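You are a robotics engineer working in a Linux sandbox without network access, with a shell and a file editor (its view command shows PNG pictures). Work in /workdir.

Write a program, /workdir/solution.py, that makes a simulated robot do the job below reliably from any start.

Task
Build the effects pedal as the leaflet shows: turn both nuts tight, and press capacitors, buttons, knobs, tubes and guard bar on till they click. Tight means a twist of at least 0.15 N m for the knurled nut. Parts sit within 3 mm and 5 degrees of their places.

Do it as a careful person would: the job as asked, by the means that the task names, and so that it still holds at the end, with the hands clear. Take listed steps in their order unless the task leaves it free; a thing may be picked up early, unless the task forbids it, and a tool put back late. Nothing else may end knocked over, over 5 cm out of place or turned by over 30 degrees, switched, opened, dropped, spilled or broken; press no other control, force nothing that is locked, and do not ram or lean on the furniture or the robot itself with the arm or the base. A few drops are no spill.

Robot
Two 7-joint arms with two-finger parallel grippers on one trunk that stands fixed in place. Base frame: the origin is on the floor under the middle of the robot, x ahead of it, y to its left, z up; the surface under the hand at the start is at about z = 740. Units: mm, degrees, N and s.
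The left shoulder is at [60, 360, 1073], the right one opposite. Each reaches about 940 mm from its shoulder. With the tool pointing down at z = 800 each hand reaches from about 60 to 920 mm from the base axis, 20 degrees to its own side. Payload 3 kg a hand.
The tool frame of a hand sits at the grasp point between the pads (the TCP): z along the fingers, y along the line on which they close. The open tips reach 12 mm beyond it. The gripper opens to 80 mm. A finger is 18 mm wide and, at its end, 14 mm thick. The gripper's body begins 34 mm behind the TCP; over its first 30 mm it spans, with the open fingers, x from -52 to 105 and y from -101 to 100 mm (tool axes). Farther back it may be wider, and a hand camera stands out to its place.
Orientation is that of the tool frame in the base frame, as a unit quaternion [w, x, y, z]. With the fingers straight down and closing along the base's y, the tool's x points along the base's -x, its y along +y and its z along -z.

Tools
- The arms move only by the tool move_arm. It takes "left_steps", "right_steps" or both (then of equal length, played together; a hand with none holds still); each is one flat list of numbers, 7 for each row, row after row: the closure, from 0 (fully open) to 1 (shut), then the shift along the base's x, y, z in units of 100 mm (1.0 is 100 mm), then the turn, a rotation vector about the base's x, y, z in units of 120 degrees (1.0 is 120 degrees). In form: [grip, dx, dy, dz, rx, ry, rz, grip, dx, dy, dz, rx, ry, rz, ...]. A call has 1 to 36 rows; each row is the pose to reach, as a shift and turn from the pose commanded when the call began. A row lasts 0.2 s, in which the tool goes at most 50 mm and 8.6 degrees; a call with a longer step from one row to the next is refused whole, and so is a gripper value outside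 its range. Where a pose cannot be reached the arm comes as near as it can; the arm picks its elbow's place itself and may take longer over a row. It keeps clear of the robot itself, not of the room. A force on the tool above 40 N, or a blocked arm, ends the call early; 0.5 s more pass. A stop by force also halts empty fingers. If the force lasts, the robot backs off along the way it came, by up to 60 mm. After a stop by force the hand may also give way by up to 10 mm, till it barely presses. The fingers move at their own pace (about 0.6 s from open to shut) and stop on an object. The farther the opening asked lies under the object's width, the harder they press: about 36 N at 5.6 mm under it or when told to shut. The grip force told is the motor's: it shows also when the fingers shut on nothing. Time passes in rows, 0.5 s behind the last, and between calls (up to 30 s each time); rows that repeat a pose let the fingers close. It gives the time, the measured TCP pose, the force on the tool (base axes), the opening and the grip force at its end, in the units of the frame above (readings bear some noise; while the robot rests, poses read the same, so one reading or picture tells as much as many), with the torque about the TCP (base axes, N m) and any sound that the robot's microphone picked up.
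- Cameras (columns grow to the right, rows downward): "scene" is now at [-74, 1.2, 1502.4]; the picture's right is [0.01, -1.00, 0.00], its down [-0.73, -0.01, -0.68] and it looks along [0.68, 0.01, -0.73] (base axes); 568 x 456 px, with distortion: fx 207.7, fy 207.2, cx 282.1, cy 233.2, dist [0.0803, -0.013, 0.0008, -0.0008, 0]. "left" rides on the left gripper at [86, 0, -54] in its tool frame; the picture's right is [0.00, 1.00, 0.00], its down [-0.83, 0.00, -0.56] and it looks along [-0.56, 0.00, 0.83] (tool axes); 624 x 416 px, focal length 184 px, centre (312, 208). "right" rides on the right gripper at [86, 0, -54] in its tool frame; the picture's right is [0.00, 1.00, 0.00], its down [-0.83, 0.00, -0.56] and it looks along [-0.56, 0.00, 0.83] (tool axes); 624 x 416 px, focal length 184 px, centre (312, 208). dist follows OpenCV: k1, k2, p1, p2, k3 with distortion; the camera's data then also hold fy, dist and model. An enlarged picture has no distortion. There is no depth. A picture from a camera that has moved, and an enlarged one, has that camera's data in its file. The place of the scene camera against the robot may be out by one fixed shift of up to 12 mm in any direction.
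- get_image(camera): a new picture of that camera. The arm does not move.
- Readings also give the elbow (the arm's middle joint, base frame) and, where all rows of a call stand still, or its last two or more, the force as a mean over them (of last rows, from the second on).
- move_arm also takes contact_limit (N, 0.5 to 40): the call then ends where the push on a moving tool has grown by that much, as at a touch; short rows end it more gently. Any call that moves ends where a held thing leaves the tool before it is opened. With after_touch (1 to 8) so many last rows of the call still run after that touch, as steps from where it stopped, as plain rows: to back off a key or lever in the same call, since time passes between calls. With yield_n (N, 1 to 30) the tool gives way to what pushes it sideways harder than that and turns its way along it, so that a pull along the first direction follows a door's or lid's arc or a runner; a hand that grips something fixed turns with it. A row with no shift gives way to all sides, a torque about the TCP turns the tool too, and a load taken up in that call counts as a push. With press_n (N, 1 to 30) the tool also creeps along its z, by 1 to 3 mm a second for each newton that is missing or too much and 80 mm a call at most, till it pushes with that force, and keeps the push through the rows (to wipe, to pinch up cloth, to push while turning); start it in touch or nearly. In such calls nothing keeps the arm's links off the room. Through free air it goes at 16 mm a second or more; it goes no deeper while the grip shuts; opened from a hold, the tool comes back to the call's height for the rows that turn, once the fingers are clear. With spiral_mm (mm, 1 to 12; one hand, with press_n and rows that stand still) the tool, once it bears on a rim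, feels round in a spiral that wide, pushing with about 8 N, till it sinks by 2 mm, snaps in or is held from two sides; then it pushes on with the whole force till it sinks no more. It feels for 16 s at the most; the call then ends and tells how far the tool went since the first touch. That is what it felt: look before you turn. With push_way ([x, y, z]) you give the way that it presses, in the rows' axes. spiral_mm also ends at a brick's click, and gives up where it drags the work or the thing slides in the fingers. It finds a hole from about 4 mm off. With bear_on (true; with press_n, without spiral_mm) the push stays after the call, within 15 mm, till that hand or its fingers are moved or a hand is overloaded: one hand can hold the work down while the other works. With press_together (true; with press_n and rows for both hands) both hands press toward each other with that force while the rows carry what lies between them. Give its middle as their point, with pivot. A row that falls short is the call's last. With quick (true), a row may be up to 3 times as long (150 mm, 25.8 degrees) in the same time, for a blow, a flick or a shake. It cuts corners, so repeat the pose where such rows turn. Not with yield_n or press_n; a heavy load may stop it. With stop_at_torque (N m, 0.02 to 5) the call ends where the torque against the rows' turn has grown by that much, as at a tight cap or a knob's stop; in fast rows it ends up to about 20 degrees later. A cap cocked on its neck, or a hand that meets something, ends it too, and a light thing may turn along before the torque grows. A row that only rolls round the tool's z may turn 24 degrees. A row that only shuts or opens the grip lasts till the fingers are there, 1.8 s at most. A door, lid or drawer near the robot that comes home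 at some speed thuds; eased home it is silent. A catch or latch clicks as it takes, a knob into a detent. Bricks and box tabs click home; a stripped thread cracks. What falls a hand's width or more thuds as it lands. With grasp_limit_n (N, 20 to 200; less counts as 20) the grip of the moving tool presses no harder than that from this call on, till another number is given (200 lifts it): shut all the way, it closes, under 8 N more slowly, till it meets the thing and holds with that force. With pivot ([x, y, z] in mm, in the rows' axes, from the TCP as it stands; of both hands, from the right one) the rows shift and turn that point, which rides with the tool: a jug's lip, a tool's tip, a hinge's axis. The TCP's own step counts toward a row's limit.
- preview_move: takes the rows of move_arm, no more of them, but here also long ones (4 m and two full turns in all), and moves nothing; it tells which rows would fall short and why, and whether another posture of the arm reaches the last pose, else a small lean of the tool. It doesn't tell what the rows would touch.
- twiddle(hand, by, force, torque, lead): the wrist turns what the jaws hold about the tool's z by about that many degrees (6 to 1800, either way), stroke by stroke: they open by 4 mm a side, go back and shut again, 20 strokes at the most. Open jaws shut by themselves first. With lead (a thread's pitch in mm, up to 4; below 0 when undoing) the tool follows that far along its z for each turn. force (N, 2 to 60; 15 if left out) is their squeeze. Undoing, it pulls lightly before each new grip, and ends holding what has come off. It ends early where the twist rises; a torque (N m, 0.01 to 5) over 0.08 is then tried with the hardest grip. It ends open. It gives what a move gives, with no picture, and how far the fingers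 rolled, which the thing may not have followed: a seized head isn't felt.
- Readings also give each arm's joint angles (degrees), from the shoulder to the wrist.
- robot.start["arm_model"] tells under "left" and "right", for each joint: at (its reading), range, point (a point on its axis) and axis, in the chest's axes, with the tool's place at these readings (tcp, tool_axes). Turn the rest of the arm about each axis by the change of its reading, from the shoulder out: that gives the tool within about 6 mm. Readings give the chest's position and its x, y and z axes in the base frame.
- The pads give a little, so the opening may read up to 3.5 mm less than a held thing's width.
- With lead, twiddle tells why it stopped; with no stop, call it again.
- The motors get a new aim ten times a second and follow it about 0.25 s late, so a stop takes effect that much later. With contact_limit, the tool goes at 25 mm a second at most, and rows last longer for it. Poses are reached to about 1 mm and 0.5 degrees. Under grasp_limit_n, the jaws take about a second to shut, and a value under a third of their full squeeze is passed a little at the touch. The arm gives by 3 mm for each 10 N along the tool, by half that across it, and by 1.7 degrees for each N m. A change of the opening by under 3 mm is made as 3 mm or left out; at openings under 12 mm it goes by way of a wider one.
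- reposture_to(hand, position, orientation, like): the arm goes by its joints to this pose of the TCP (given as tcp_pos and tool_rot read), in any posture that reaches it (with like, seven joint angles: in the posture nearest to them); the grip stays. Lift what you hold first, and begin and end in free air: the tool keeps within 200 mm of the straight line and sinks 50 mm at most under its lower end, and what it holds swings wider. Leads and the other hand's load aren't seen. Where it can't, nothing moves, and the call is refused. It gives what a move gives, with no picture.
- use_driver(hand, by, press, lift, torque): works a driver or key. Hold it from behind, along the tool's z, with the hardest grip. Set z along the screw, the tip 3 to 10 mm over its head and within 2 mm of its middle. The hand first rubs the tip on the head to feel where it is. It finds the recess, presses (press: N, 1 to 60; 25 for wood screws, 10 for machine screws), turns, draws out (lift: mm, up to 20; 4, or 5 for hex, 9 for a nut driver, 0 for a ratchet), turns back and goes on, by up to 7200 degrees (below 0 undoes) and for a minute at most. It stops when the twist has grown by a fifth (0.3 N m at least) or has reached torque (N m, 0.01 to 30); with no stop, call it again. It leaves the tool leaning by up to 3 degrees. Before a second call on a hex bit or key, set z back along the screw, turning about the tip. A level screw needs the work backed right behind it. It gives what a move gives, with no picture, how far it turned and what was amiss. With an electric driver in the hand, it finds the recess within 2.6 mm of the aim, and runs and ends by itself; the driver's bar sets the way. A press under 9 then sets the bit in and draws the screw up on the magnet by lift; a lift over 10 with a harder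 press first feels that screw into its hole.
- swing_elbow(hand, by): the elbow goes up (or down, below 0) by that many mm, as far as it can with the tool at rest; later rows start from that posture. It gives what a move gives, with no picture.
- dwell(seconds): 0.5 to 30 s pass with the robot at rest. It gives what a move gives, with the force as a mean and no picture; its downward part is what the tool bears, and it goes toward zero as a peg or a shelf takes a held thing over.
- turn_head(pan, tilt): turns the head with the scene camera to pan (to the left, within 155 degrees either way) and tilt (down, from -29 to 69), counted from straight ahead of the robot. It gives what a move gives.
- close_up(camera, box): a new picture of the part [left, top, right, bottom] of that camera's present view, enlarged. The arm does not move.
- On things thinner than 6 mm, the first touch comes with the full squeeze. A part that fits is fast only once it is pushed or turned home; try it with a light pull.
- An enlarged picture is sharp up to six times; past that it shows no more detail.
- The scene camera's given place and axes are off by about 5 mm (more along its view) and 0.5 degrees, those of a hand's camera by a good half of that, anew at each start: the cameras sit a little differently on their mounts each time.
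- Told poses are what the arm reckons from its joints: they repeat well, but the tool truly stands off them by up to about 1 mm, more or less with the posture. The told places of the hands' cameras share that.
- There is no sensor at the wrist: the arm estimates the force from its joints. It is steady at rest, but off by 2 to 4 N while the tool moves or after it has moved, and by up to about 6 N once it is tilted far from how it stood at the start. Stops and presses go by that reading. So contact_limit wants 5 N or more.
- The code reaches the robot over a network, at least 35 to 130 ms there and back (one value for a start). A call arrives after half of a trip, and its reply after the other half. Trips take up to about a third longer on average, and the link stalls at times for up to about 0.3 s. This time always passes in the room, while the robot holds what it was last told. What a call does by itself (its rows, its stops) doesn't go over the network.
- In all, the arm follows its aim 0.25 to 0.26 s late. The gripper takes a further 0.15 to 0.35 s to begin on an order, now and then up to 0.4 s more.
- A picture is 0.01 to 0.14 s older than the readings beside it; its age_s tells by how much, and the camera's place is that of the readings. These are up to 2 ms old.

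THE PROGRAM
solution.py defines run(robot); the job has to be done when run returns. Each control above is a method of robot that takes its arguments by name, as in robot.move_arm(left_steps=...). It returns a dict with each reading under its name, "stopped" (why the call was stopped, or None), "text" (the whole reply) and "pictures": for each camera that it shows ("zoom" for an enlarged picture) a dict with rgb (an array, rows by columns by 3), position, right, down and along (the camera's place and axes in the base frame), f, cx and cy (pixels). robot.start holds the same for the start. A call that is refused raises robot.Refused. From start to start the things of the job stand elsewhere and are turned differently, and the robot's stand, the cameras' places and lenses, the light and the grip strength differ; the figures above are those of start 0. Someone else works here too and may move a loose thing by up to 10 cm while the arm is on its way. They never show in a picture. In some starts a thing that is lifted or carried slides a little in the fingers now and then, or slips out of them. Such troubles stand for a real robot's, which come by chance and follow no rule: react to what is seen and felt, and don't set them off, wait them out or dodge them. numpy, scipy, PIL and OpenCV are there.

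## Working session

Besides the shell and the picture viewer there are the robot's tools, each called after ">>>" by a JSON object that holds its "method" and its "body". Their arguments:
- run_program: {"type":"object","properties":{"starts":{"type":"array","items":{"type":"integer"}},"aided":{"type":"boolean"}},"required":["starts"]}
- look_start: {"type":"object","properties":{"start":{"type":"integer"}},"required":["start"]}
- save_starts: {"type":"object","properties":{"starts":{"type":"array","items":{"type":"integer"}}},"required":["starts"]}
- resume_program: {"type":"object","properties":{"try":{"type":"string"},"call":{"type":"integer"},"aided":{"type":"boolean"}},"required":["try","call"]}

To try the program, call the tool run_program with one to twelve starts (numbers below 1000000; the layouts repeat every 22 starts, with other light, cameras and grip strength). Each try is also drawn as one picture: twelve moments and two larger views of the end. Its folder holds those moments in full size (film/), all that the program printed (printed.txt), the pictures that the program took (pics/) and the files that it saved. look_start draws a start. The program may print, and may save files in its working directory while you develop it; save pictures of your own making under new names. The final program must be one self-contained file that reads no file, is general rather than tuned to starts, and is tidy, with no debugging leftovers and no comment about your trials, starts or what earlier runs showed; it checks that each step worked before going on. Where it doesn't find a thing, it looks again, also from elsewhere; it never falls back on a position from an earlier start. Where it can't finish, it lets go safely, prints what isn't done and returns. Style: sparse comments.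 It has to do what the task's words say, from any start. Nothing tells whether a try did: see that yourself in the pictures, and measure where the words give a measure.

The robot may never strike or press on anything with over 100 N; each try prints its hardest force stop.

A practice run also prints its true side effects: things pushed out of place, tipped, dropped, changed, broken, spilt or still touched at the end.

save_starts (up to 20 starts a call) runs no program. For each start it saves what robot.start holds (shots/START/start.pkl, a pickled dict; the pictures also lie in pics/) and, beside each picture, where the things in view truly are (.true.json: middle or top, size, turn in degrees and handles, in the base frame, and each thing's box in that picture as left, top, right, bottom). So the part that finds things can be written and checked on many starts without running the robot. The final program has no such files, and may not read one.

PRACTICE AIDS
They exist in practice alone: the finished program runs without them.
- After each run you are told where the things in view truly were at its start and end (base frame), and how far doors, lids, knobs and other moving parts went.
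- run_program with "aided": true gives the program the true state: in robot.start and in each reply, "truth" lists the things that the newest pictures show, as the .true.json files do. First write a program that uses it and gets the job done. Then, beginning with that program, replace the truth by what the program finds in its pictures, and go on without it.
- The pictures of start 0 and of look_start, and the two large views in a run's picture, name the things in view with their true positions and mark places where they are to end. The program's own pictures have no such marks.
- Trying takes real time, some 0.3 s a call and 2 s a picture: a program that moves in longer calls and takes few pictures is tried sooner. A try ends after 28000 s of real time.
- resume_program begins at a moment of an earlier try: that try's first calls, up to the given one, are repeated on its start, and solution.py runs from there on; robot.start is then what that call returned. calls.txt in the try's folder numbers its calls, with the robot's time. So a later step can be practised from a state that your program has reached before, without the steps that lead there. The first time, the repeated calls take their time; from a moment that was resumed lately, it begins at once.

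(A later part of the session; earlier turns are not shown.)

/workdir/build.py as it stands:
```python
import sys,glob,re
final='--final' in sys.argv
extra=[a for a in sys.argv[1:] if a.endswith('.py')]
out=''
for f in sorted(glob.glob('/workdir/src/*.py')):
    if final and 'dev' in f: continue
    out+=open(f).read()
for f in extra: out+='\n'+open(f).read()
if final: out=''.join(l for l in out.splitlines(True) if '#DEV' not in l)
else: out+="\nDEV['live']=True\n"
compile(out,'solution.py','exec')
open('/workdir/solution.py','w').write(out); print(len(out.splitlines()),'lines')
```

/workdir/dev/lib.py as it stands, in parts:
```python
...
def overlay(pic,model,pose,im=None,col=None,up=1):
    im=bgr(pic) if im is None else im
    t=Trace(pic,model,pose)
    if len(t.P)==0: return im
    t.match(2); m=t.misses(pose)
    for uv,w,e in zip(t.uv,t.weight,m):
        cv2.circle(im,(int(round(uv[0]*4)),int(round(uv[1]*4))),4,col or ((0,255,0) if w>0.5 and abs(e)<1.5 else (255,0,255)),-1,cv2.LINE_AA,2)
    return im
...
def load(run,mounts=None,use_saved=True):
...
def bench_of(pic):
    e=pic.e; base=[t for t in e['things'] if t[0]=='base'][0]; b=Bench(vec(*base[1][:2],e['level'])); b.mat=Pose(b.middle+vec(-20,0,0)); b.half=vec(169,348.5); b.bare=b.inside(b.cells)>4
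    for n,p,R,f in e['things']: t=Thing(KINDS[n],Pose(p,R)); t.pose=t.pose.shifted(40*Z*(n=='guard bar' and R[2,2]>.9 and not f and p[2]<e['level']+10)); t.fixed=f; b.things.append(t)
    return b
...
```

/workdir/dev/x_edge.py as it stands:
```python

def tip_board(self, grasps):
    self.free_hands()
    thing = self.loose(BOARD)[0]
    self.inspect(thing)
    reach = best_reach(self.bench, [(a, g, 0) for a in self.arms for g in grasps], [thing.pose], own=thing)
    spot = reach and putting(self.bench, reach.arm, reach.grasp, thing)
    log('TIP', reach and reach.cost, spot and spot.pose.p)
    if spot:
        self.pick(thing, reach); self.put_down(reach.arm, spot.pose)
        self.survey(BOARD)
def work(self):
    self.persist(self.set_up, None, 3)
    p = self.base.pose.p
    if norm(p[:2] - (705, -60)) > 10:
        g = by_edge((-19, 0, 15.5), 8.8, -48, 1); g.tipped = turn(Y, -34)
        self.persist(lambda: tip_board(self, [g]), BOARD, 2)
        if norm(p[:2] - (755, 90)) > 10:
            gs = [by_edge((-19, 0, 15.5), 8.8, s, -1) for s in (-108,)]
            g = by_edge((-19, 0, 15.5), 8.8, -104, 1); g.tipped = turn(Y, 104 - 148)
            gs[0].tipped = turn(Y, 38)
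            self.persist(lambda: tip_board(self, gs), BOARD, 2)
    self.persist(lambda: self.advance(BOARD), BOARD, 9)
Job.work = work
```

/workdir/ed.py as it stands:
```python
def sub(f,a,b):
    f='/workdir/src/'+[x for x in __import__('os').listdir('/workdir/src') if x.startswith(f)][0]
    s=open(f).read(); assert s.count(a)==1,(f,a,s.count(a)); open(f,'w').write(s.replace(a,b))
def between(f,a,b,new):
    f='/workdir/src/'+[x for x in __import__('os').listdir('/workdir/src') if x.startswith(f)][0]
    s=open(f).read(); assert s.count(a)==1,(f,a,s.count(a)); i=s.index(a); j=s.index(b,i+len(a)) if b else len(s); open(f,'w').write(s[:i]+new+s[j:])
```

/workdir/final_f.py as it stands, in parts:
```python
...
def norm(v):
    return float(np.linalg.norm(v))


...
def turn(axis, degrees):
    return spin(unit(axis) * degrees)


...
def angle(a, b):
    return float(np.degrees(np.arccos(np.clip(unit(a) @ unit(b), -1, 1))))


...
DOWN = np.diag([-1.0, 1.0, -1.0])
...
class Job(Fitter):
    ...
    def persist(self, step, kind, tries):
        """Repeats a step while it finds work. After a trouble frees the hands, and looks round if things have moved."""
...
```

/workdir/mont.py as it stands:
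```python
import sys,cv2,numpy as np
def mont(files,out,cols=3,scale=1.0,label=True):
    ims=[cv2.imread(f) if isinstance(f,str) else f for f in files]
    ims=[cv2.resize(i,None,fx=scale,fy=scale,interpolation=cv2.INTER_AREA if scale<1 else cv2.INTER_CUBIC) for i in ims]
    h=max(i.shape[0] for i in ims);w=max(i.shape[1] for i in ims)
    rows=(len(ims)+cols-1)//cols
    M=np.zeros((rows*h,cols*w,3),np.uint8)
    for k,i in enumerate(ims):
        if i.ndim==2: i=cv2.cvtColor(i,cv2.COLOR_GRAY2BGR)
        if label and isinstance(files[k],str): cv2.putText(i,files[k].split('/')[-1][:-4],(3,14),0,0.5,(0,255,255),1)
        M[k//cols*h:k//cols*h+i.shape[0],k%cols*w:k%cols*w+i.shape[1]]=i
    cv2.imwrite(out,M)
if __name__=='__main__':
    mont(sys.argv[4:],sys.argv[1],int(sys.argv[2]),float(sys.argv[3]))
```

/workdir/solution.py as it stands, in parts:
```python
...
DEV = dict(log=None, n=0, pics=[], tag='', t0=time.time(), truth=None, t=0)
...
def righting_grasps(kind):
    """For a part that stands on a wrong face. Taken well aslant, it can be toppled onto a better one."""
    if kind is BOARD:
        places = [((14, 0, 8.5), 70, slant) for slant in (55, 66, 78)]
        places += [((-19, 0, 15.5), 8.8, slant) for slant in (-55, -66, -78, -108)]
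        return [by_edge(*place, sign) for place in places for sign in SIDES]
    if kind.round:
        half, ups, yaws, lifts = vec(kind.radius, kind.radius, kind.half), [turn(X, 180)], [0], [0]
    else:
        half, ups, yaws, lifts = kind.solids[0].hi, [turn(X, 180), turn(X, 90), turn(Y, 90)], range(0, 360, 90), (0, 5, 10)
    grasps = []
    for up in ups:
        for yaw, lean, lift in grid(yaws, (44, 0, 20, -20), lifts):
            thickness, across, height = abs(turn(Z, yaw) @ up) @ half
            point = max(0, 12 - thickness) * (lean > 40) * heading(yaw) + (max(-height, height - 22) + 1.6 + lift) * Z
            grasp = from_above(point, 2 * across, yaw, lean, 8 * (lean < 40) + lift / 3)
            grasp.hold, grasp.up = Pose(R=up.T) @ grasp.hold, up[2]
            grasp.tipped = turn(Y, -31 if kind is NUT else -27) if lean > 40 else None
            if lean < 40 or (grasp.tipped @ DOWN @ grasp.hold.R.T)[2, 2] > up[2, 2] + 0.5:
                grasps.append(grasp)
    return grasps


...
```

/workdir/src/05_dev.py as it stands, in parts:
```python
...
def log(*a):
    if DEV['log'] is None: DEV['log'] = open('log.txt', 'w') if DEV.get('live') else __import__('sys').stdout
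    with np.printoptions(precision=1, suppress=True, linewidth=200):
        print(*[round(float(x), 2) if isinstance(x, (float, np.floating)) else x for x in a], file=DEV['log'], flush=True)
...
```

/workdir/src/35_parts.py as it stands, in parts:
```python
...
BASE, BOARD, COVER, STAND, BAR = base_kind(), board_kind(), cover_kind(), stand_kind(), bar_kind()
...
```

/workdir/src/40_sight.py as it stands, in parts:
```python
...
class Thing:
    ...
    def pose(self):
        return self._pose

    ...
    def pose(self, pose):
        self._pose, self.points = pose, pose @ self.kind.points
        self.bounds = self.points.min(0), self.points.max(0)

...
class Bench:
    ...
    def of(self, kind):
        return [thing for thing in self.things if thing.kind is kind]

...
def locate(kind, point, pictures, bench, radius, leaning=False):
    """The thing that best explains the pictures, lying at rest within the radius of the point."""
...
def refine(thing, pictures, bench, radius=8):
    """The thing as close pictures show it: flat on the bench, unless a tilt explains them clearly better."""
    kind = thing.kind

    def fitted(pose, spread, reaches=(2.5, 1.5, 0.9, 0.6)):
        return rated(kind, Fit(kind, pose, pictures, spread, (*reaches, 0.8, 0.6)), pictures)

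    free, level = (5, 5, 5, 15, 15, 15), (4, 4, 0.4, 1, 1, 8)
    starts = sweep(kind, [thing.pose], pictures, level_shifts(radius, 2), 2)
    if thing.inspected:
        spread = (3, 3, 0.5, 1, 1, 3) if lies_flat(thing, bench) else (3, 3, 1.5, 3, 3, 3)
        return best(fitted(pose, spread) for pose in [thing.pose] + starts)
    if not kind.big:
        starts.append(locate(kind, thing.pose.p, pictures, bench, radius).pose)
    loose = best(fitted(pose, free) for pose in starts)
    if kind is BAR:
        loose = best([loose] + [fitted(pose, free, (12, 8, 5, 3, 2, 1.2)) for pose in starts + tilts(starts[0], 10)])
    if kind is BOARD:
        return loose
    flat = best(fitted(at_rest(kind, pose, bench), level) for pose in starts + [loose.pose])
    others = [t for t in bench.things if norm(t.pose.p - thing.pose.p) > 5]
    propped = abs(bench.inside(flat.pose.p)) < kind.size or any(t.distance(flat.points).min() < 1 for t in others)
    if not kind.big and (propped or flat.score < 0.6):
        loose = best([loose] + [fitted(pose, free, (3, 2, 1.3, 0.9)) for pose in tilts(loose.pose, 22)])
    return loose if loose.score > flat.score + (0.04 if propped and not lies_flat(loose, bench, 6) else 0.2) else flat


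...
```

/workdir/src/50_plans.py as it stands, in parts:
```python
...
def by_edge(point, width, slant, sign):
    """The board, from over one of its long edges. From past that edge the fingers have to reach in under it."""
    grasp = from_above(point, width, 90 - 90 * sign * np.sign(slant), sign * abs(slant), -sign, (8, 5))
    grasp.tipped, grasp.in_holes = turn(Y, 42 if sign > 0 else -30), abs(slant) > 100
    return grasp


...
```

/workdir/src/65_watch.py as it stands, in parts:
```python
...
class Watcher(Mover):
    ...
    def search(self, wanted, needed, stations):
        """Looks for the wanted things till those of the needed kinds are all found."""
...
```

View /tmp/m.png

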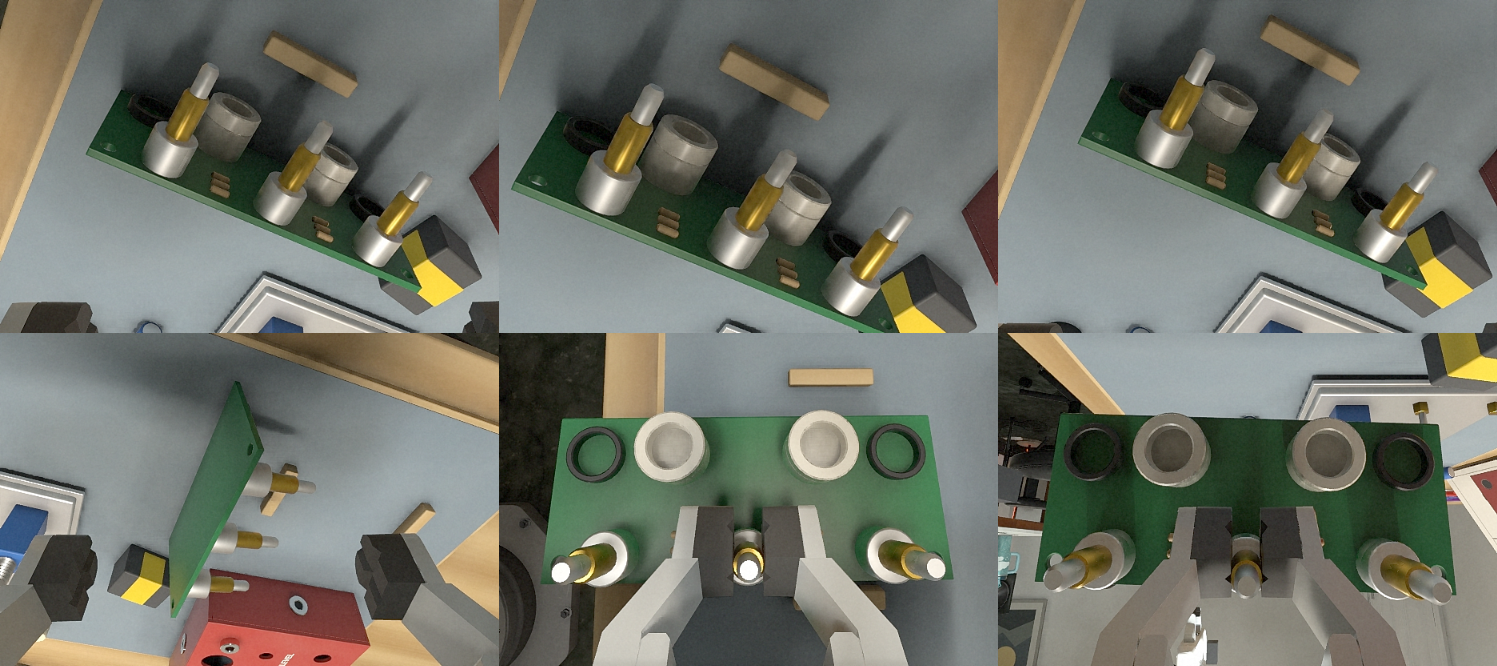

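```bash
cd /workdir; cat > /tmp/e.py <<'E'
from ed import *
sub('40','''    if not kind.big:
        starts.append(locate(''','''    if kind.leans or not kind.big:
        starts.append(locate(''')
E
PYTHONPATH=/workdir python /tmp/e.py; cd dev; cat > v_.py <<'E'
from lib import *
import time
L=load('045/164')
for i in (16,28,38,86,90):
    p=L[i]; b=bench_of(p); t=b.of(BOARD)[0]; t0=time.time(); s=refine(t,[p],b,10); print(i,s.score,s.pose.p,s.pose.axis,s.pose.R[2],time.time()-t0)
E
python v_.py; cd ..; python - <<'E'
s=open('dev/x_edge.py').read()
a=s.index("    if norm(p[:2] - (705"); b=s.index("    self.persist(lambda: self.advance")
s=s[:a]+'''    if norm(p[:2] - (755, 90)) < 10:
        g = by_edge((-19, 0, 15.5), 8.8, -48, 1); g.tipped = turn(Y, -34)
        self.persist(lambda: tip_board(self, [g]), BOARD, 2)
        g = by_edge((-19, 0, 15.5), 8.8, -108, -1); g.tipped = turn(Y, -32); g.hold = g.hold
        h = by_edge((-19, 0, 15.5), 8.8, -108, 1); h.tipped = turn(Y, -32)
        g.tipped = turn(Y, -30); h.tipped = turn(Y, 0)
        h.tipped = turn(Y, -40)
        gs = [x for x in (g, h)]
        for x in gs:
            x.tipped = max((turn(Y, t) for t in (-32, 38)), key=lambda T: angle((T @ DOWN @ x.hold.R.T)[:, 2], Z))
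        self.persist(lambda: tip_board(self, gs), BOARD, 2)
    else:
        gs = [by_edge((14, 0, 8.5), 70, s, 1) for s in (48, 44)]
        for g in gs: g.tipped = turn(Y, -36)
        self.persist(lambda: tip_board(self, gs), BOARD, 2)
'''+s[b:]
open('dev/x_edge.py','w').write(s)
E
python build.py dev/x_edge.py && python -c "import solution"
```

```text
16 0.8108558906006289 [604.86 186.17 750.17] [ 0.01 -0.01  1.  ] [-0.    0.01  1.  ] 1.72088623046875
28 0.6859811796514799 [655.58 238.69 777.49] [-0.01  0.99 -0.15] [-0.99  0.01 -0.15] 1.7161667346954346
38 0.6984394826799626 [655.36 238.43 777.53] [-0.01  0.99 -0.15] [-0.99  0.01 -0.15] 1.6933844089508057
86 0.6890388653445415 [655.09 238.12 777.33] [-0.01  0.99 -0.12] [-0.99  0.01 -0.12] 1.712510108947754
90 0.8456802096662488 [608.57 336.   750.17] [ 0.01 -0.    1.  ] [0.   0.01 1.  ] 0.5141143798828125
2702 lines
```

>>> {"method": "run_program", "body": {"starts": [165,164,3]}}

```text
start 165: the program ran to its end; ended at 683 s after 283 calls; force stops 0; side effects: none; picture: runs/046_start165/film.png
truly, at the start (base frame, mm): circuit board middle [593.0, 115.0, 777.0], turned 98.0 degrees; transformer middle [501.0, -65.0, 758.0], turned 110.0 degrees; pedal cover middle [742.0, 209.0, 772.0], turned 22.0 degrees; blue capacitor middle [581.0, -152.0, 756.0], turned 104.0 degrees; blue capacitor middle [503.0, -318.0, 747.0], turned -178.0 degrees; knurled nut middle [576.0, -289.0, 754.0], turned 35.0 degrees; knurled nut middle [530.0, -270.0, 754.0], turned 18.0 degrees; foot button middle [803.0, 85.0, 756.0], turned 13.0 degrees; foot button middle [543.0, -166.0, 756.0], turned -67.0 degrees; cream knob middle [811.0, -197.0, 757.0], turned -118.0 degrees; yellow knob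 middle [753.0, -317.0, 757.0], turned -133.0 degrees; teal knob middle [609.0, -7.0, 757.0], turned -118.0 degrees; amplifier tube middle [744.0, -206.0, 759.0], turned 25.0 degrees; amplifier tube middle [602.0, -61.0, 759.0], turned -66.0 degrees; guard bar middle [790.0, -290.0, 783.0], turned -90.0 degrees; pedal base middle [705.0, -60.0, 783.0], turned -90.0 degrees
truly, at the end (base frame, mm): circuit board middle [635.0, -193.0, 775.0], turned -179.0 degrees; transformer middle [501.0, -65.0, 758.0], turned 109.0 degrees; pedal cover middle [742.0, 209.0, 772.0], turned 22.0 degrees; blue capacitor middle [581.0, -152.0, 756.0], turned 104.0 degrees; blue capacitor middle [503.0, -318.0, 747.0], turned -178.0 degrees; knurled nut middle [576.0, -289.0, 754.0], turned 35.0 degrees; knurled nut middle [530.0, -270.0, 754.0], turned 18.0 degrees; foot button middle [803.0, 85.0, 756.0], turned 13.0 degrees; foot button middle [543.0, -166.0, 756.0], turned -67.0 degrees; cream knob middle [811.0, -197.0, 757.0], turned -118.0 degrees; yellow knob middle [753.0, -317.0, 757.0], turned -133.0 degrees; teal knob middle [609.0, -7.0, 757.0], turned -118.0 degrees; amplifier tube middle [744.0, -206.0, 759.0], turned 25.0 degrees; amplifier tube middle [602.0, -61.0, 759.0], turned -66.0 degrees; guard bar middle [790.0, -290.0, 783.0], turned -90.0 degrees
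Setback: the fingers met something beside the circuit board.
Setback: the fingers met something beside the circuit board.
Setback: the fingers met something beside the circuit board.
Setback: the fingers met something beside the circuit board.
Setback: the fingers met something beside the circuit board.
Setback: the fingers met something beside the circuit board.
Setback: the fingers met something beside the circuit board.
Setback: the fingers met something beside the circuit board.
Setback: the fingers met something beside the circuit board.
Not done: circuit board, transformer, capacitor, capacitor, cover, nut, nut, button, button, cream knob, yellow knob, teal knob, tube, tube, guard bar

start 164: the program ran to its end; ended at 165 s after 88 calls; force stops 0; side effects: none; picture: runs/046_start164/film.png
truly, at the start (base frame, mm): circuit board middle [606.0, 185.0, 770.0], turned -63.0 degrees; transformer middle [756.0, 224.0, 761.0], turned -105.0 degrees; pedal cover middle [822.0, 339.0, 772.0], turned -176.0 degrees; blue capacitor middle [658.0, 90.0, 756.0], turned -4.0 degrees; blue capacitor middle [892.0, -90.0, 756.0], turned -31.0 degrees; knurled nut middle [729.0, -54.0, 754.0], turned 161.0 degrees; knurled nut middle [567.0, 51.0, 754.0], turned 19.0 degrees; foot button middle [627.0, -41.0, 756.0], turned 35.0 degrees; foot button middle [622.0, 72.0, 756.0], turned -178.0 degrees; cream knob middle [863.0, 155.0, 757.0], turned 161.0 degrees; yellow knob middle [809.0, -102.0, 757.0], turned 172.0 degrees; teal knob middle [546.0, -109.0, 749.0], turned -75.0 degrees; amplifier tube middle [580.0, -22.0, 759.0], turned 110.0 degrees; amplifier tube middle [659.0, -150.0, 759.0], turned -170.0 degrees; guard bar middle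 [840.0, -140.0, 783.0], turned -90.0 degrees; pedal base middle [755.0, 90.0, 783.0], turned -90.0 degrees
truly, at the end (base frame, mm): circuit board middle [782.0, 91.0, 787.0], turned -90.0 degrees; transformer middle [756.0, 224.0, 761.0], turned -105.0 degrees; pedal cover middle [822.0, 339.0, 772.0], turned -176.0 degrees; blue capacitor middle [658.0, 90.0, 756.0], turned -4.0 degrees; blue capacitor middle [892.0, -90.0, 756.0], turned -31.0 degrees; knurled nut middle [729.0, -54.0, 754.0], turned 161.0 degrees; knurled nut middle [567.0, 51.0, 754.0], turned 19.0 degrees; foot button middle [627.0, -41.0, 756.0], turned 35.0 degrees; foot button middle [622.0, 72.0, 756.0], turned -178.0 degrees; cream knob middle [863.0, 155.0, 757.0], turned 161.0 degrees; yellow knob middle [809.0, -102.0, 757.0], turned 172.0 degrees; teal knob middle [546.0, -109.0, 749.0], turned -75.0 degrees; amplifier tube middle [580.0, -22.0, 759.0], turned 110.0 degrees; amplifier tube middle [659.0, -150.0, 759.0], turned -170.0 degrees; guard bar middle [840.0, -140.0, 783.0], turned -90.0 degrees
Not done: transformer, capacitor, capacitor, cover, nut, nut, button, button, cream knob, yellow knob, teal knob, tube, tube, guard bar

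start 3: the program ran to its end; ended at 536 s after 258 calls; force stops 0; side effects: none; picture: runs/046_start3/film.png
truly, at the start (base frame, mm): circuit board middle [483.0, 278.0, 774.0], turned 28.0 degrees; transformer middle [527.0, -116.0, 761.0], turned -136.0 degrees; pedal cover middle [654.0, 310.0, 772.0], turned -80.0 degrees; blue capacitor middle [429.0, -64.0, 756.0], turned 17.0 degrees; blue capacitor middle [513.0, 5.0, 756.0], turned -18.0 degrees; knurled nut middle [472.0, -3.0, 754.0], turned 162.0 degrees; knurled nut middle [694.0, 11.0, 754.0], turned -173.0 degrees; foot button middle [453.0, -164.0, 756.0], turned -82.0 degrees; foot button middle [595.0, -123.0, 756.0], turned -28.0 degrees; cream knob middle [394.0, -182.0, 749.0], turned -93.0 degrees; yellow knob middle [424.0, -107.0, 757.0], turned -168.0 degrees; teal knob middle [730.0, -236.0, 757.0], turned -109.0 degrees; amplifier tube middle [405.0, -310.0, 750.0], turned -163.0 degrees; amplifier tube middle [741.0, -72.0, 759.0], turned 37.0 degrees; guard bar middle [690.0, -190.0, 783.0], turned -90.0 degrees; pedal base middle [605.0, 40.0, 783.0], turned -90.0 degrees
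truly, at the end (base frame, mm): circuit board middle [631.0, 39.0, 787.0], turned -91.0 degrees; transformer middle [527.0, -116.0, 761.0], turned -136.0 degrees; pedal cover middle [654.0, 310.0, 772.0], turned -80.0 degrees; blue capacitor middle [429.0, -64.0, 756.0], turned 17.0 degrees; blue capacitor middle [513.0, 5.0, 756.0], turned -18.0 degrees; knurled nut middle [472.0, -3.0, 754.0], turned 162.0 degrees; knurled nut middle [694.0, 11.0, 754.0], turned -173.0 degrees; foot button middle [453.0, -164.0, 756.0], turned -82.0 degrees; foot button middle [595.0, -123.0, 756.0], turned -28.0 degrees; cream knob middle [394.0, -182.0, 749.0], turned -93.0 degrees; yellow knob middle [424.0, -107.0, 757.0], turned -168.0 degrees; teal knob middle [730.0, -236.0, 757.0], turned -109.0 degrees; amplifier tube middle [405.0, -310.0, 750.0], turned -163.0 degrees; amplifier tube middle [741.0, -72.0, 759.0], turned 37.0 degrees; guard bar middle [690.0, -190.0, 783.0], turned -90.0 degrees; teal t-shirt middle [879.0, 532.0, 783.0], its own corners (two of the hem, then the upper outer ends) [[971.0, 542.0, 743.0], [868.0, 517.0, 743.0], [962.0, 644.0, 755.0], [947.0, 473.0, 741.0]], the middle of its top edge [769.0, 564.0, 745.0], 12% lying open
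Setback: the fingers met something beside the circuit board.
Setback: the fingers met something beside the circuit board.
Setback: the fingers met something beside the circuit board.
Setback: the fingers met something beside the circuit board.
Setback: the fingers met something beside the circuit board.
Not done: transformer, capacitor, capacitor, cover, nut, nut, button, button, cream knob, yellow knob, teal knob, tube, tube, guard bar
```

```bash
cd /workdir; for s in 165 3 164; do echo == $s; grep "^TIP\|^CARRY\|^see \|^DONE\|^load\|SLID\|BUG\|^pick" runs/046_start$s/log.txt | cut -c1-150 | head -$([ $s = 3 ] && echo 48 || echo 22); done; grep -B8 "^pick" runs/046_start165/log.txt | sed -n 10,30p | cut -c1-220; cd dev; cat > v_.py <<'E'
from lib import *
L=load('046/165'); ims=[]
import re
ids=[int(re.search(r'\[(\d+)',l).group(1)) for l in open('/workdir/runs/046_start165/log.txt') if l.startswith('see ')]
for i in ids[2:8]:
    p=L[i]; b=bench_of(p); t=b.of(BOARD)[0]
    ims.append(cv2.resize(overlay(p,BOARD,t.pose),None,fx=.8,fy=.8))
cv2.imwrite('/tmp/m.png',np.vstack([np.hstack(ims[:3]),np.hstack(ims[3:])]))
E
python v_.py
```

```text
== 165
see circuit board [16] 0.82 [592.8 117.  757. ] [-0.9  0.4  0.6  0.8  1.2  0.3] tilt 5.48 
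TIP 1.28 [ 635.  -219.9  778.7]
see circuit board [17] 0.74 [593.  117.7 757.5] [ 0.2  0.7  0.5  0.2 -0.4  0.1] tilt 5.65 
pick circuit board left short 0.47 [ 0.5  0.1 -0.5  0.3 -0.3 -0.1]
load 18 circuit board 0.85 0.84 [ 0.6  0.1  0.1 -0.1  0.3  0.1] 
see circuit board [28] 0.87 [ 633.7 -213.8  778.1] [-1.9 -0.3 -0.7 -0.8  0.4  0. ] tilt 94.91 
see circuit board [28, 29] 0.82 [ 633.6 -213.9  778.1] [-0.  -0.1 -0.  -0.   0.1  0. ] tilt 94.92 
CARRY circuit board ('right', 7.3, 78, 40) to [ 665.  -249.9  763. ]
see circuit board [30] 0.51 [ 633.9 -213.1  778.2] [ 0.3  0.8  0.1 -0.6 -0.1 -0.2] tilt 95.5 
pick circuit board right short 14.45 [ -0.7  -0.3 -14.4   0.1   0.4   0.2]
see circuit board [40] 0.87 [ 633.8 -214.3  778.1] [-1.  -1.2 -0.6 -0.9  0.3 -0.1] tilt 94.96 
see circuit board [40, 41] 0.6 [ 635.  -213.9  777.5] [ 1.2  0.4 -0.7 -0.2 -0.2 -0.1] tilt 95.12 
CARRY circuit board ('right', 9.0, 78, 17) to [ 665.  -249.9  772. ]
see circuit board [42] 0.85 [ 633.9 -213.5  778.6] [-1.1  0.4  1.2 -0.   0.2  0. ] tilt 95.14 
pick circuit board right short 18.88 [  0.1  -0.1 -18.9  -0.1  -0.   -0.2]
see circuit board [52] 0.86 [ 633.8 -214.2  778.1] [-1.9 -1.  -0.7 -1.   0.4 -0.2] tilt 94.94 
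see circuit board [52, 53] 0.88 [ 633.9 -214.1  777.8] [ 0.1  0.1 -0.3 -0.1  0.  -0. ] tilt 95.07 
CARRY circuit board ('left', 9.2, 78, 29) to [815.  -39.9 762.5]
see circuit board [54] 0.86 [ 633.7 -213.2  777.8] [-0.2  0.9 -0.   1.1  0.1 -0.4] tilt 94.01 
pick circuit board left short 17.83 [ -0.9   0.5 -17.8  -0.    0.4  -0.3]
see circuit board [64] 0.86 [ 633.8 -214.3  778.3] [-1.1 -0.3 -1.4 -0.8  0.3 -0.2] tilt 94.85 
see circuit board [64, 65] 0.85 [ 633.9 -214.2  777.8] [ 0.1  0.2 -0.5 -0.2  0.  -0. ] tilt 95.0 
== 3
see circuit board [24] 0.81 [481.3 281.4 754.7] [ 1.6  1.8  1.1  1.   1.  -0. ] tilt 8.42 
see circuit board [24, 25] 0.71 [481.9 280.5 753.7] [ 0.6 -1.  -0.9  0.1 -0.   0.1] tilt 8.5 
TIP 2.65 [474.9 150.2 778.7]
see circuit board [26] 0.72 [481.9 280.8 754.5] [-0.   0.4  0.7 -0.5 -0.3 -0.1] tilt 7.9 
pick circuit board left short 0.78 [-0.2 -0.1 -0.8 -0.2 -0.3 -0. ]
load 27 circuit board 0.83 0.84 [-0.  -0.1 -0.2  0.   0.5  0.2] 
see circuit board [37] 0.88 [473.3 151.4 777.9] [-0.  -3.8 -0.7 -0.6  0.4  0.1] tilt 94.75 
see circuit board [37, 38] 0.71 [473.2 151.4 777.8] [-0.   0.1 -0.1  0.  -0.  -0. ] tilt 94.75 
CARRY circuit board ('left', 5.2, 78, 40) to [699.9 180.2 757.2]
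see circuit board [39] 0.84 [471.3 153.5 777.8] [-1.9  2.   0.   0.8  0.7  0.4] tilt 93.67 
pick circuit board left short 15.41 [ -1.   -0.2 -15.4   0.2   0.1  -0.1]
see circuit board [49] 0.86 [472.9 151.3 778.2] [ 0.4 -3.2 -0.2 -0.5  0.3  0.1] tilt 94.78 
see circuit board [49, 50] 0.69 [473.  151.4 778.2] [ 0.   0.1  0.   0.1 -0.1 -0.1] tilt 94.76 
CARRY circuit board ('left', 7.0, 78, 17) to [699.9 180.2 767.3]
see circuit board [51] 0.84 [471.1 153.3 777.9] [-1.9  1.9 -0.3  0.7  1.   0.5] tilt 93.6 
pick circuit board left short 19.06 [ -0.1  -0.3 -19.1   0.4   0.1  -0.2]
see circuit board [61] 0.86 [472.8 151.1 777.9] [ 0.1 -3.1 -0.5 -0.6  0.4  0.2] tilt 94.83 
see circuit board [61, 62] 0.68 [472.9 151.2 778.1] [ 0.1  0.   0.2  0.2 -0.1 -0.1] tilt 94.81 
CARRY circuit board ('right', 9.7, 78, 40) to [ 609.9 -254.8  762.7]
see circuit board [63] 0.62 [472.3 151.8 778.4] [-0.6  0.6  0.3 -0.6 -0.4 -0.1] tilt 95.5 
pick circuit board right short 14.34 [ -0.4  -0.9 -14.3  -0.1   0.2  -0. ]
see circuit board [73] 0.86 [473.  150.9 777.9] [ 0.7 -3.3 -0.7 -0.6  0.2  0.3] tilt 94.88 
see circuit board [73, 74] 0.7 [473.  151.1 777.8] [-0.   0.1 -0.1  0.1 -0.1 -0.1] tilt 94.89 
CARRY circuit board ('left', 10.2, 78, 40) to [699.9 165.2 757.2]
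see circuit board [75] 0.83 [470.8 153.5 777.9] [-2.3  2.5  0.1  0.8  0.9  0.3] tilt 93.69 
pick circuit board left short 14.53 [ -0.7  -0.2 -14.5   0.3   0.2  -0.3]
see circuit board [85] 0.86 [472.9 151.2 778.1] [-0.6 -3.2 -0.7 -0.6  0.5  0.1] tilt 94.76 
see circuit board [85, 86] 0.69 [473.  151.3 778.2] [ 0.   0.1  0.1  0.2 -0.2 -0.1] tilt 94.75 
CARRY circuit board ('right', 11.5, 78, 17) to [ 609.9 -254.8  771.7]
see circuit board [87] 0.83 [472.8 151.4 778.3] [-0.2  0.1  0.1 -0.3 -0.2  0.1] tilt 95.07 
pick circuit board right short 19.18 [  0.3  -0.4 -19.2   0.1   0.    0.1]
see circuit board [97] 0.85 [472.8 151.3 778.1] [ 0.2 -3.  -0.5 -0.6  0.1  0.2] tilt 94.86 
see circuit board [97, 98] 0.71 [472.9 151.2 778.2] [ 0.  -0.   0.1  0.2 -0.1 -0.1] tilt 94.79 
CARRY circuit board ('left', 12.0, 78, 17) to [699.9 165.2 767.3]
see circuit board [99] 0.84 [470.9 153.4 778. ] [-2.   2.2 -0.2  1.   1.   0.3] tilt 93.36 
pick circuit board left short -0.06 [-0.3 -0.2  0.1 -0.2 -0.2 -0.3]
load 100 circuit board 0.86 0.8 [-0.9 -0.   0.3 -0.1 -0.  -0.1] 
see circuit board [101] 0.81 [700.5 167.1 750.8] [ 0.4  1.5 -2.6  0.7  0.4  2.6] tilt 0.76 
see circuit board [102] 0.67 [701.  166.9 751.1] [ 0.5 -0.1  0.3  0.1 -0.3 -0. ] tilt 0.77 
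pick circuit board left short -0.08 [ 0.7  0.3  0.1 -0.2  0.1 -0. ]
load 104 circuit board 0.82 0.89 [-0.6 -0.1 -0.2 -0.  -0.   0. ] 
load 105 circuit board 0.81 0.89 [-0.  -0.   0.1  0.  -0.1 -0.1] 
DONE circuit board  t 528.1
== 164
see circuit board [16] 0.81 [604.7 186.4 750.4] [-0.9  2.2 -0.5 -0.2  0.5 -0.1] tilt 0.71 
TIP 1.24 [669.4 215.4 779.1]
see circuit board [17] 0.74 [606.1 185.6 750.8] [ 1.4 -0.8  0.3  0.  -1.3  0.2] tilt 0.84 
pick circuit board left short 0.41 [-0.2  0.3 -0.4 -0.2  0.1 -0.1]
load 18 circuit board 0.34 0.87 [-0.3  0.1 -0.1 -0.5 -1.   0.4] 
see circuit board [28] 0.84 [677.7 204.3 750.4] [-0.6  1.7 -0.9  0.1  0.4  0. ] tilt 0.41 
TIP None None
see circuit board [29] 0.85 [678.2 203.2 750.5] [ 0.4 -1.1  0.2 -0.1  0.   0. ] tilt 0.37 
pick circuit board left short -0.62 [-0.7  0.4  0.6 -0.2 -0.1 -0. ]
load 31 circuit board 0.83 0.71 [-0.3  0.  -0.2  0.1  0.  -0.2] 
load 32 circuit board 0.85 0.71 [-0.1 -0.   0.1  0.   0.   0. ] 
DONE circuit board  t 157.2
--
CARRY circuit board ('right', 7.3, 78, 40) to [ 665.  -249.9  763. ]
  .66 move r [634.6, -191.7, 832.2] F [-3.3, 0.6, 3.9] w 80.0 j [22, 38, 3, 100, -41, 68, -39] 
see circuit board [30] 0.51 [ 633.9 -213.1  778.2] [ 0.3  0.8  0.1 -0.6 -0.1 -0.2] tilt 95.5 
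  .68 move r [634.6, -190.8, 832.4] F [-2.0, 1.7, 3.3] w 80.0 j [22, 38, 3, 99, -41, 68, -39] 
  .69 move r [634.3, -191.5, 828.2] F [-2.2, 1.2, 2.1] w 80.0 j [22, 39, 3, 99, -41, 68, -38] 
  .70 move r [634.0, -190.9, 825.7] F [-2.2, 2.4, 3.5] w 80.0 j [22, 39, 3, 99, -41, 68, -38] 
  .71 move r [633.9, -190.6, 823.6] F [-1.4, 2.5, 2.4] w 80.0 j [22, 39, 3, 99, -41, 68, -38] 
  .72 move r [634.8, -190.8, 804.6] F [-1.8, 2.5, 3.1] w 80.0 j [23, 42, 3, 98, -41, 66, -37] {'contact_limit': 7} stopped in row 9 (right hand): the force on the tool changed by as much as was asked; the commanded pose 
pick circuit board right short 14.45 [ -0.7  -0.3 -14.4   0.1   0.4   0.2]
--
CARRY circuit board ('right', 9.0, 78, 17) to [ 665.  -249.9  772. ]
  .92 move r [635.1, -193.5, 831.6] F [-1.0, 1.5, 2.5] w 80.0 j [9, 32, 11, 110, -30, 47, -48] 
see circuit board [42] 0.85 [ 633.9 -213.5  778.6] [-1.1  0.4  1.2 -0.   0.2  0. ] tilt 95.14 
  .94 move r [634.2, -193.7, 832.6] F [-0.7, 1.7, 1.0] w 80.0 j [8, 32, 11, 110, -30, 48, -48] 
  .95 move r [634.0, -194.2, 828.5] F [-2.9, 0.5, 0.8] w 80.0 j [8, 32, 11, 110, -30, 47, -49] 
  .96 move r [634.4, -193.2, 826.6] F [-0.5, 1.1, -0.2] w 80.0 j [9, 32, 11, 110, -30, 48, -48] 
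  .97 move r [634.0, -193.8, 822.7] F [-2.1, 0.5, 0.9] w 80.0 j [9, 33, 10, 110, -30, 46, -48] 
  .98 move r [633.9, -193.6, 809.8] F [-2.4, 2.4, 1.3] w 80.0 j [9, 34, 10, 110, -31, 46, -47] {'contact_limit': 7} stopped in row 7 (right hand): the force on the tool changed by as much as was asked; the commanded pose
pick circuit board right short 18.88 [  0.1  -0.1 -18.9  -0.1  -0.   -0.2]
--
```

View /tmp/m.png

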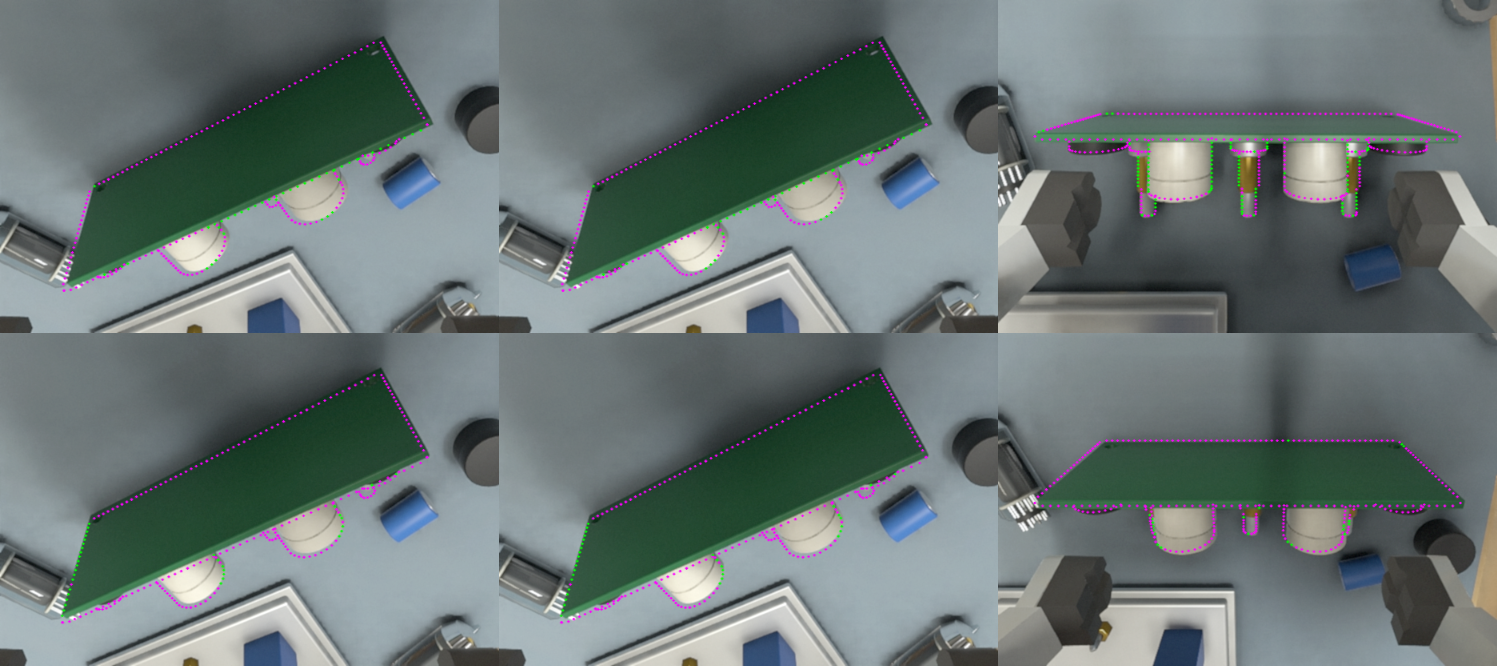

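```bash
cd /workdir; cat > /tmp/e.py <<'E'
from ed import *
sub('50','places = [((14, 0, 8.5), 70, slant) for slant in (55, 66, 78)]','places = [((15, 0, 12), 70, slant) for slant in (55, 66, 78)]')
E
PYTHONPATH=/workdir python /tmp/e.py; python build.py --final; python -c "import solution"; awk 'length>130' solution.py | wc -l; grep -c "DEV\|log(" solution.py | head; grep -n "DEV\| log(" solution.py | grep -v np.log | head; cp solution.py final_g.py; rm -rf src_bak_047; cp -r src src_bak_047; diff final_f.py final_g.py
```

```text
2594 lines
0
3
708c708,709
<     Rests are the attitudes in which it can lie, each with the height of its origin. Other things can lie on its deck."""
---
>     Rests are the attitudes in which it lies, each with the height of its origin; leans are rarer ones.
>     Other things can lie on its deck."""
714c715
<         self.points, self.round = np.concatenate([solid.points for solid in solids]), False
---
>         self.points, self.round, self.leans = np.concatenate([solid.points for solid in solids]), False, []
771c772
<     return Kind("circuit board", [plate] + sockets + pots + bushes + shafts + rings, edges,
---
>     kind = Kind("circuit board", [plate] + sockets + pots + bushes + shafts + rings, edges,
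773a775,777
>     tipped = [turn(Y, a) for a in (-99, -25, 25, 98, 153)]
>     kind.leans = [rest for R in tipped for rest in yawed(-(kind.points @ R[2]).min(), 8, 360, R)]
>     return kind
1106c1110
<     if kind is TRANSFORMER and thing.score < 0.8 and not leaning:
---
>     if kind.leans and thing.score < 0.8 and not leaning:
1145c1149
<     if not kind.big:
---
>     if kind.leans or not kind.big:
1472a1477,1483
> def by_edge(point, width, slant, sign):
>     """The board, from over one of its long edges. From past that edge the fingers have to reach in under it."""
>     grasp = from_above(point, width, 90 - 90 * sign * np.sign(slant), sign * abs(slant), -sign, (8, 5))
>     grasp.tipped, grasp.in_holes = turn(Y, 42 if sign > 0 else -30), abs(slant) > 100
>     return grasp
> 
> 
1475a1487,1490
>     if kind is BOARD:
>         places = [((15, 0, 12), 70, slant) for slant in (55, 66, 78)]
>         places += [((-19, 0, 15.5), 8.8, slant) for slant in (-55, -66, -78, -108)]
>         return [by_edge(*place, sign) for place in places for sign in SIDES]
1495c1510
<     return z < -0.6 if thing.kind.round else thing.kind is TRANSFORMER and z < 0.6
---
>     return z < -0.6 if thing.kind.round else thing.kind in (BOARD, TRANSFORMER) and z < 0.6
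1900c1915
<         picture.blinds, model, steps = (), pad_model(arm.width), np.arange(-8, 8.1, 1.25)
---
>         picture.blinds, model, steps = (), pad_model(arm.width), np.arange(-17.5, 17.6, 1.25)
```

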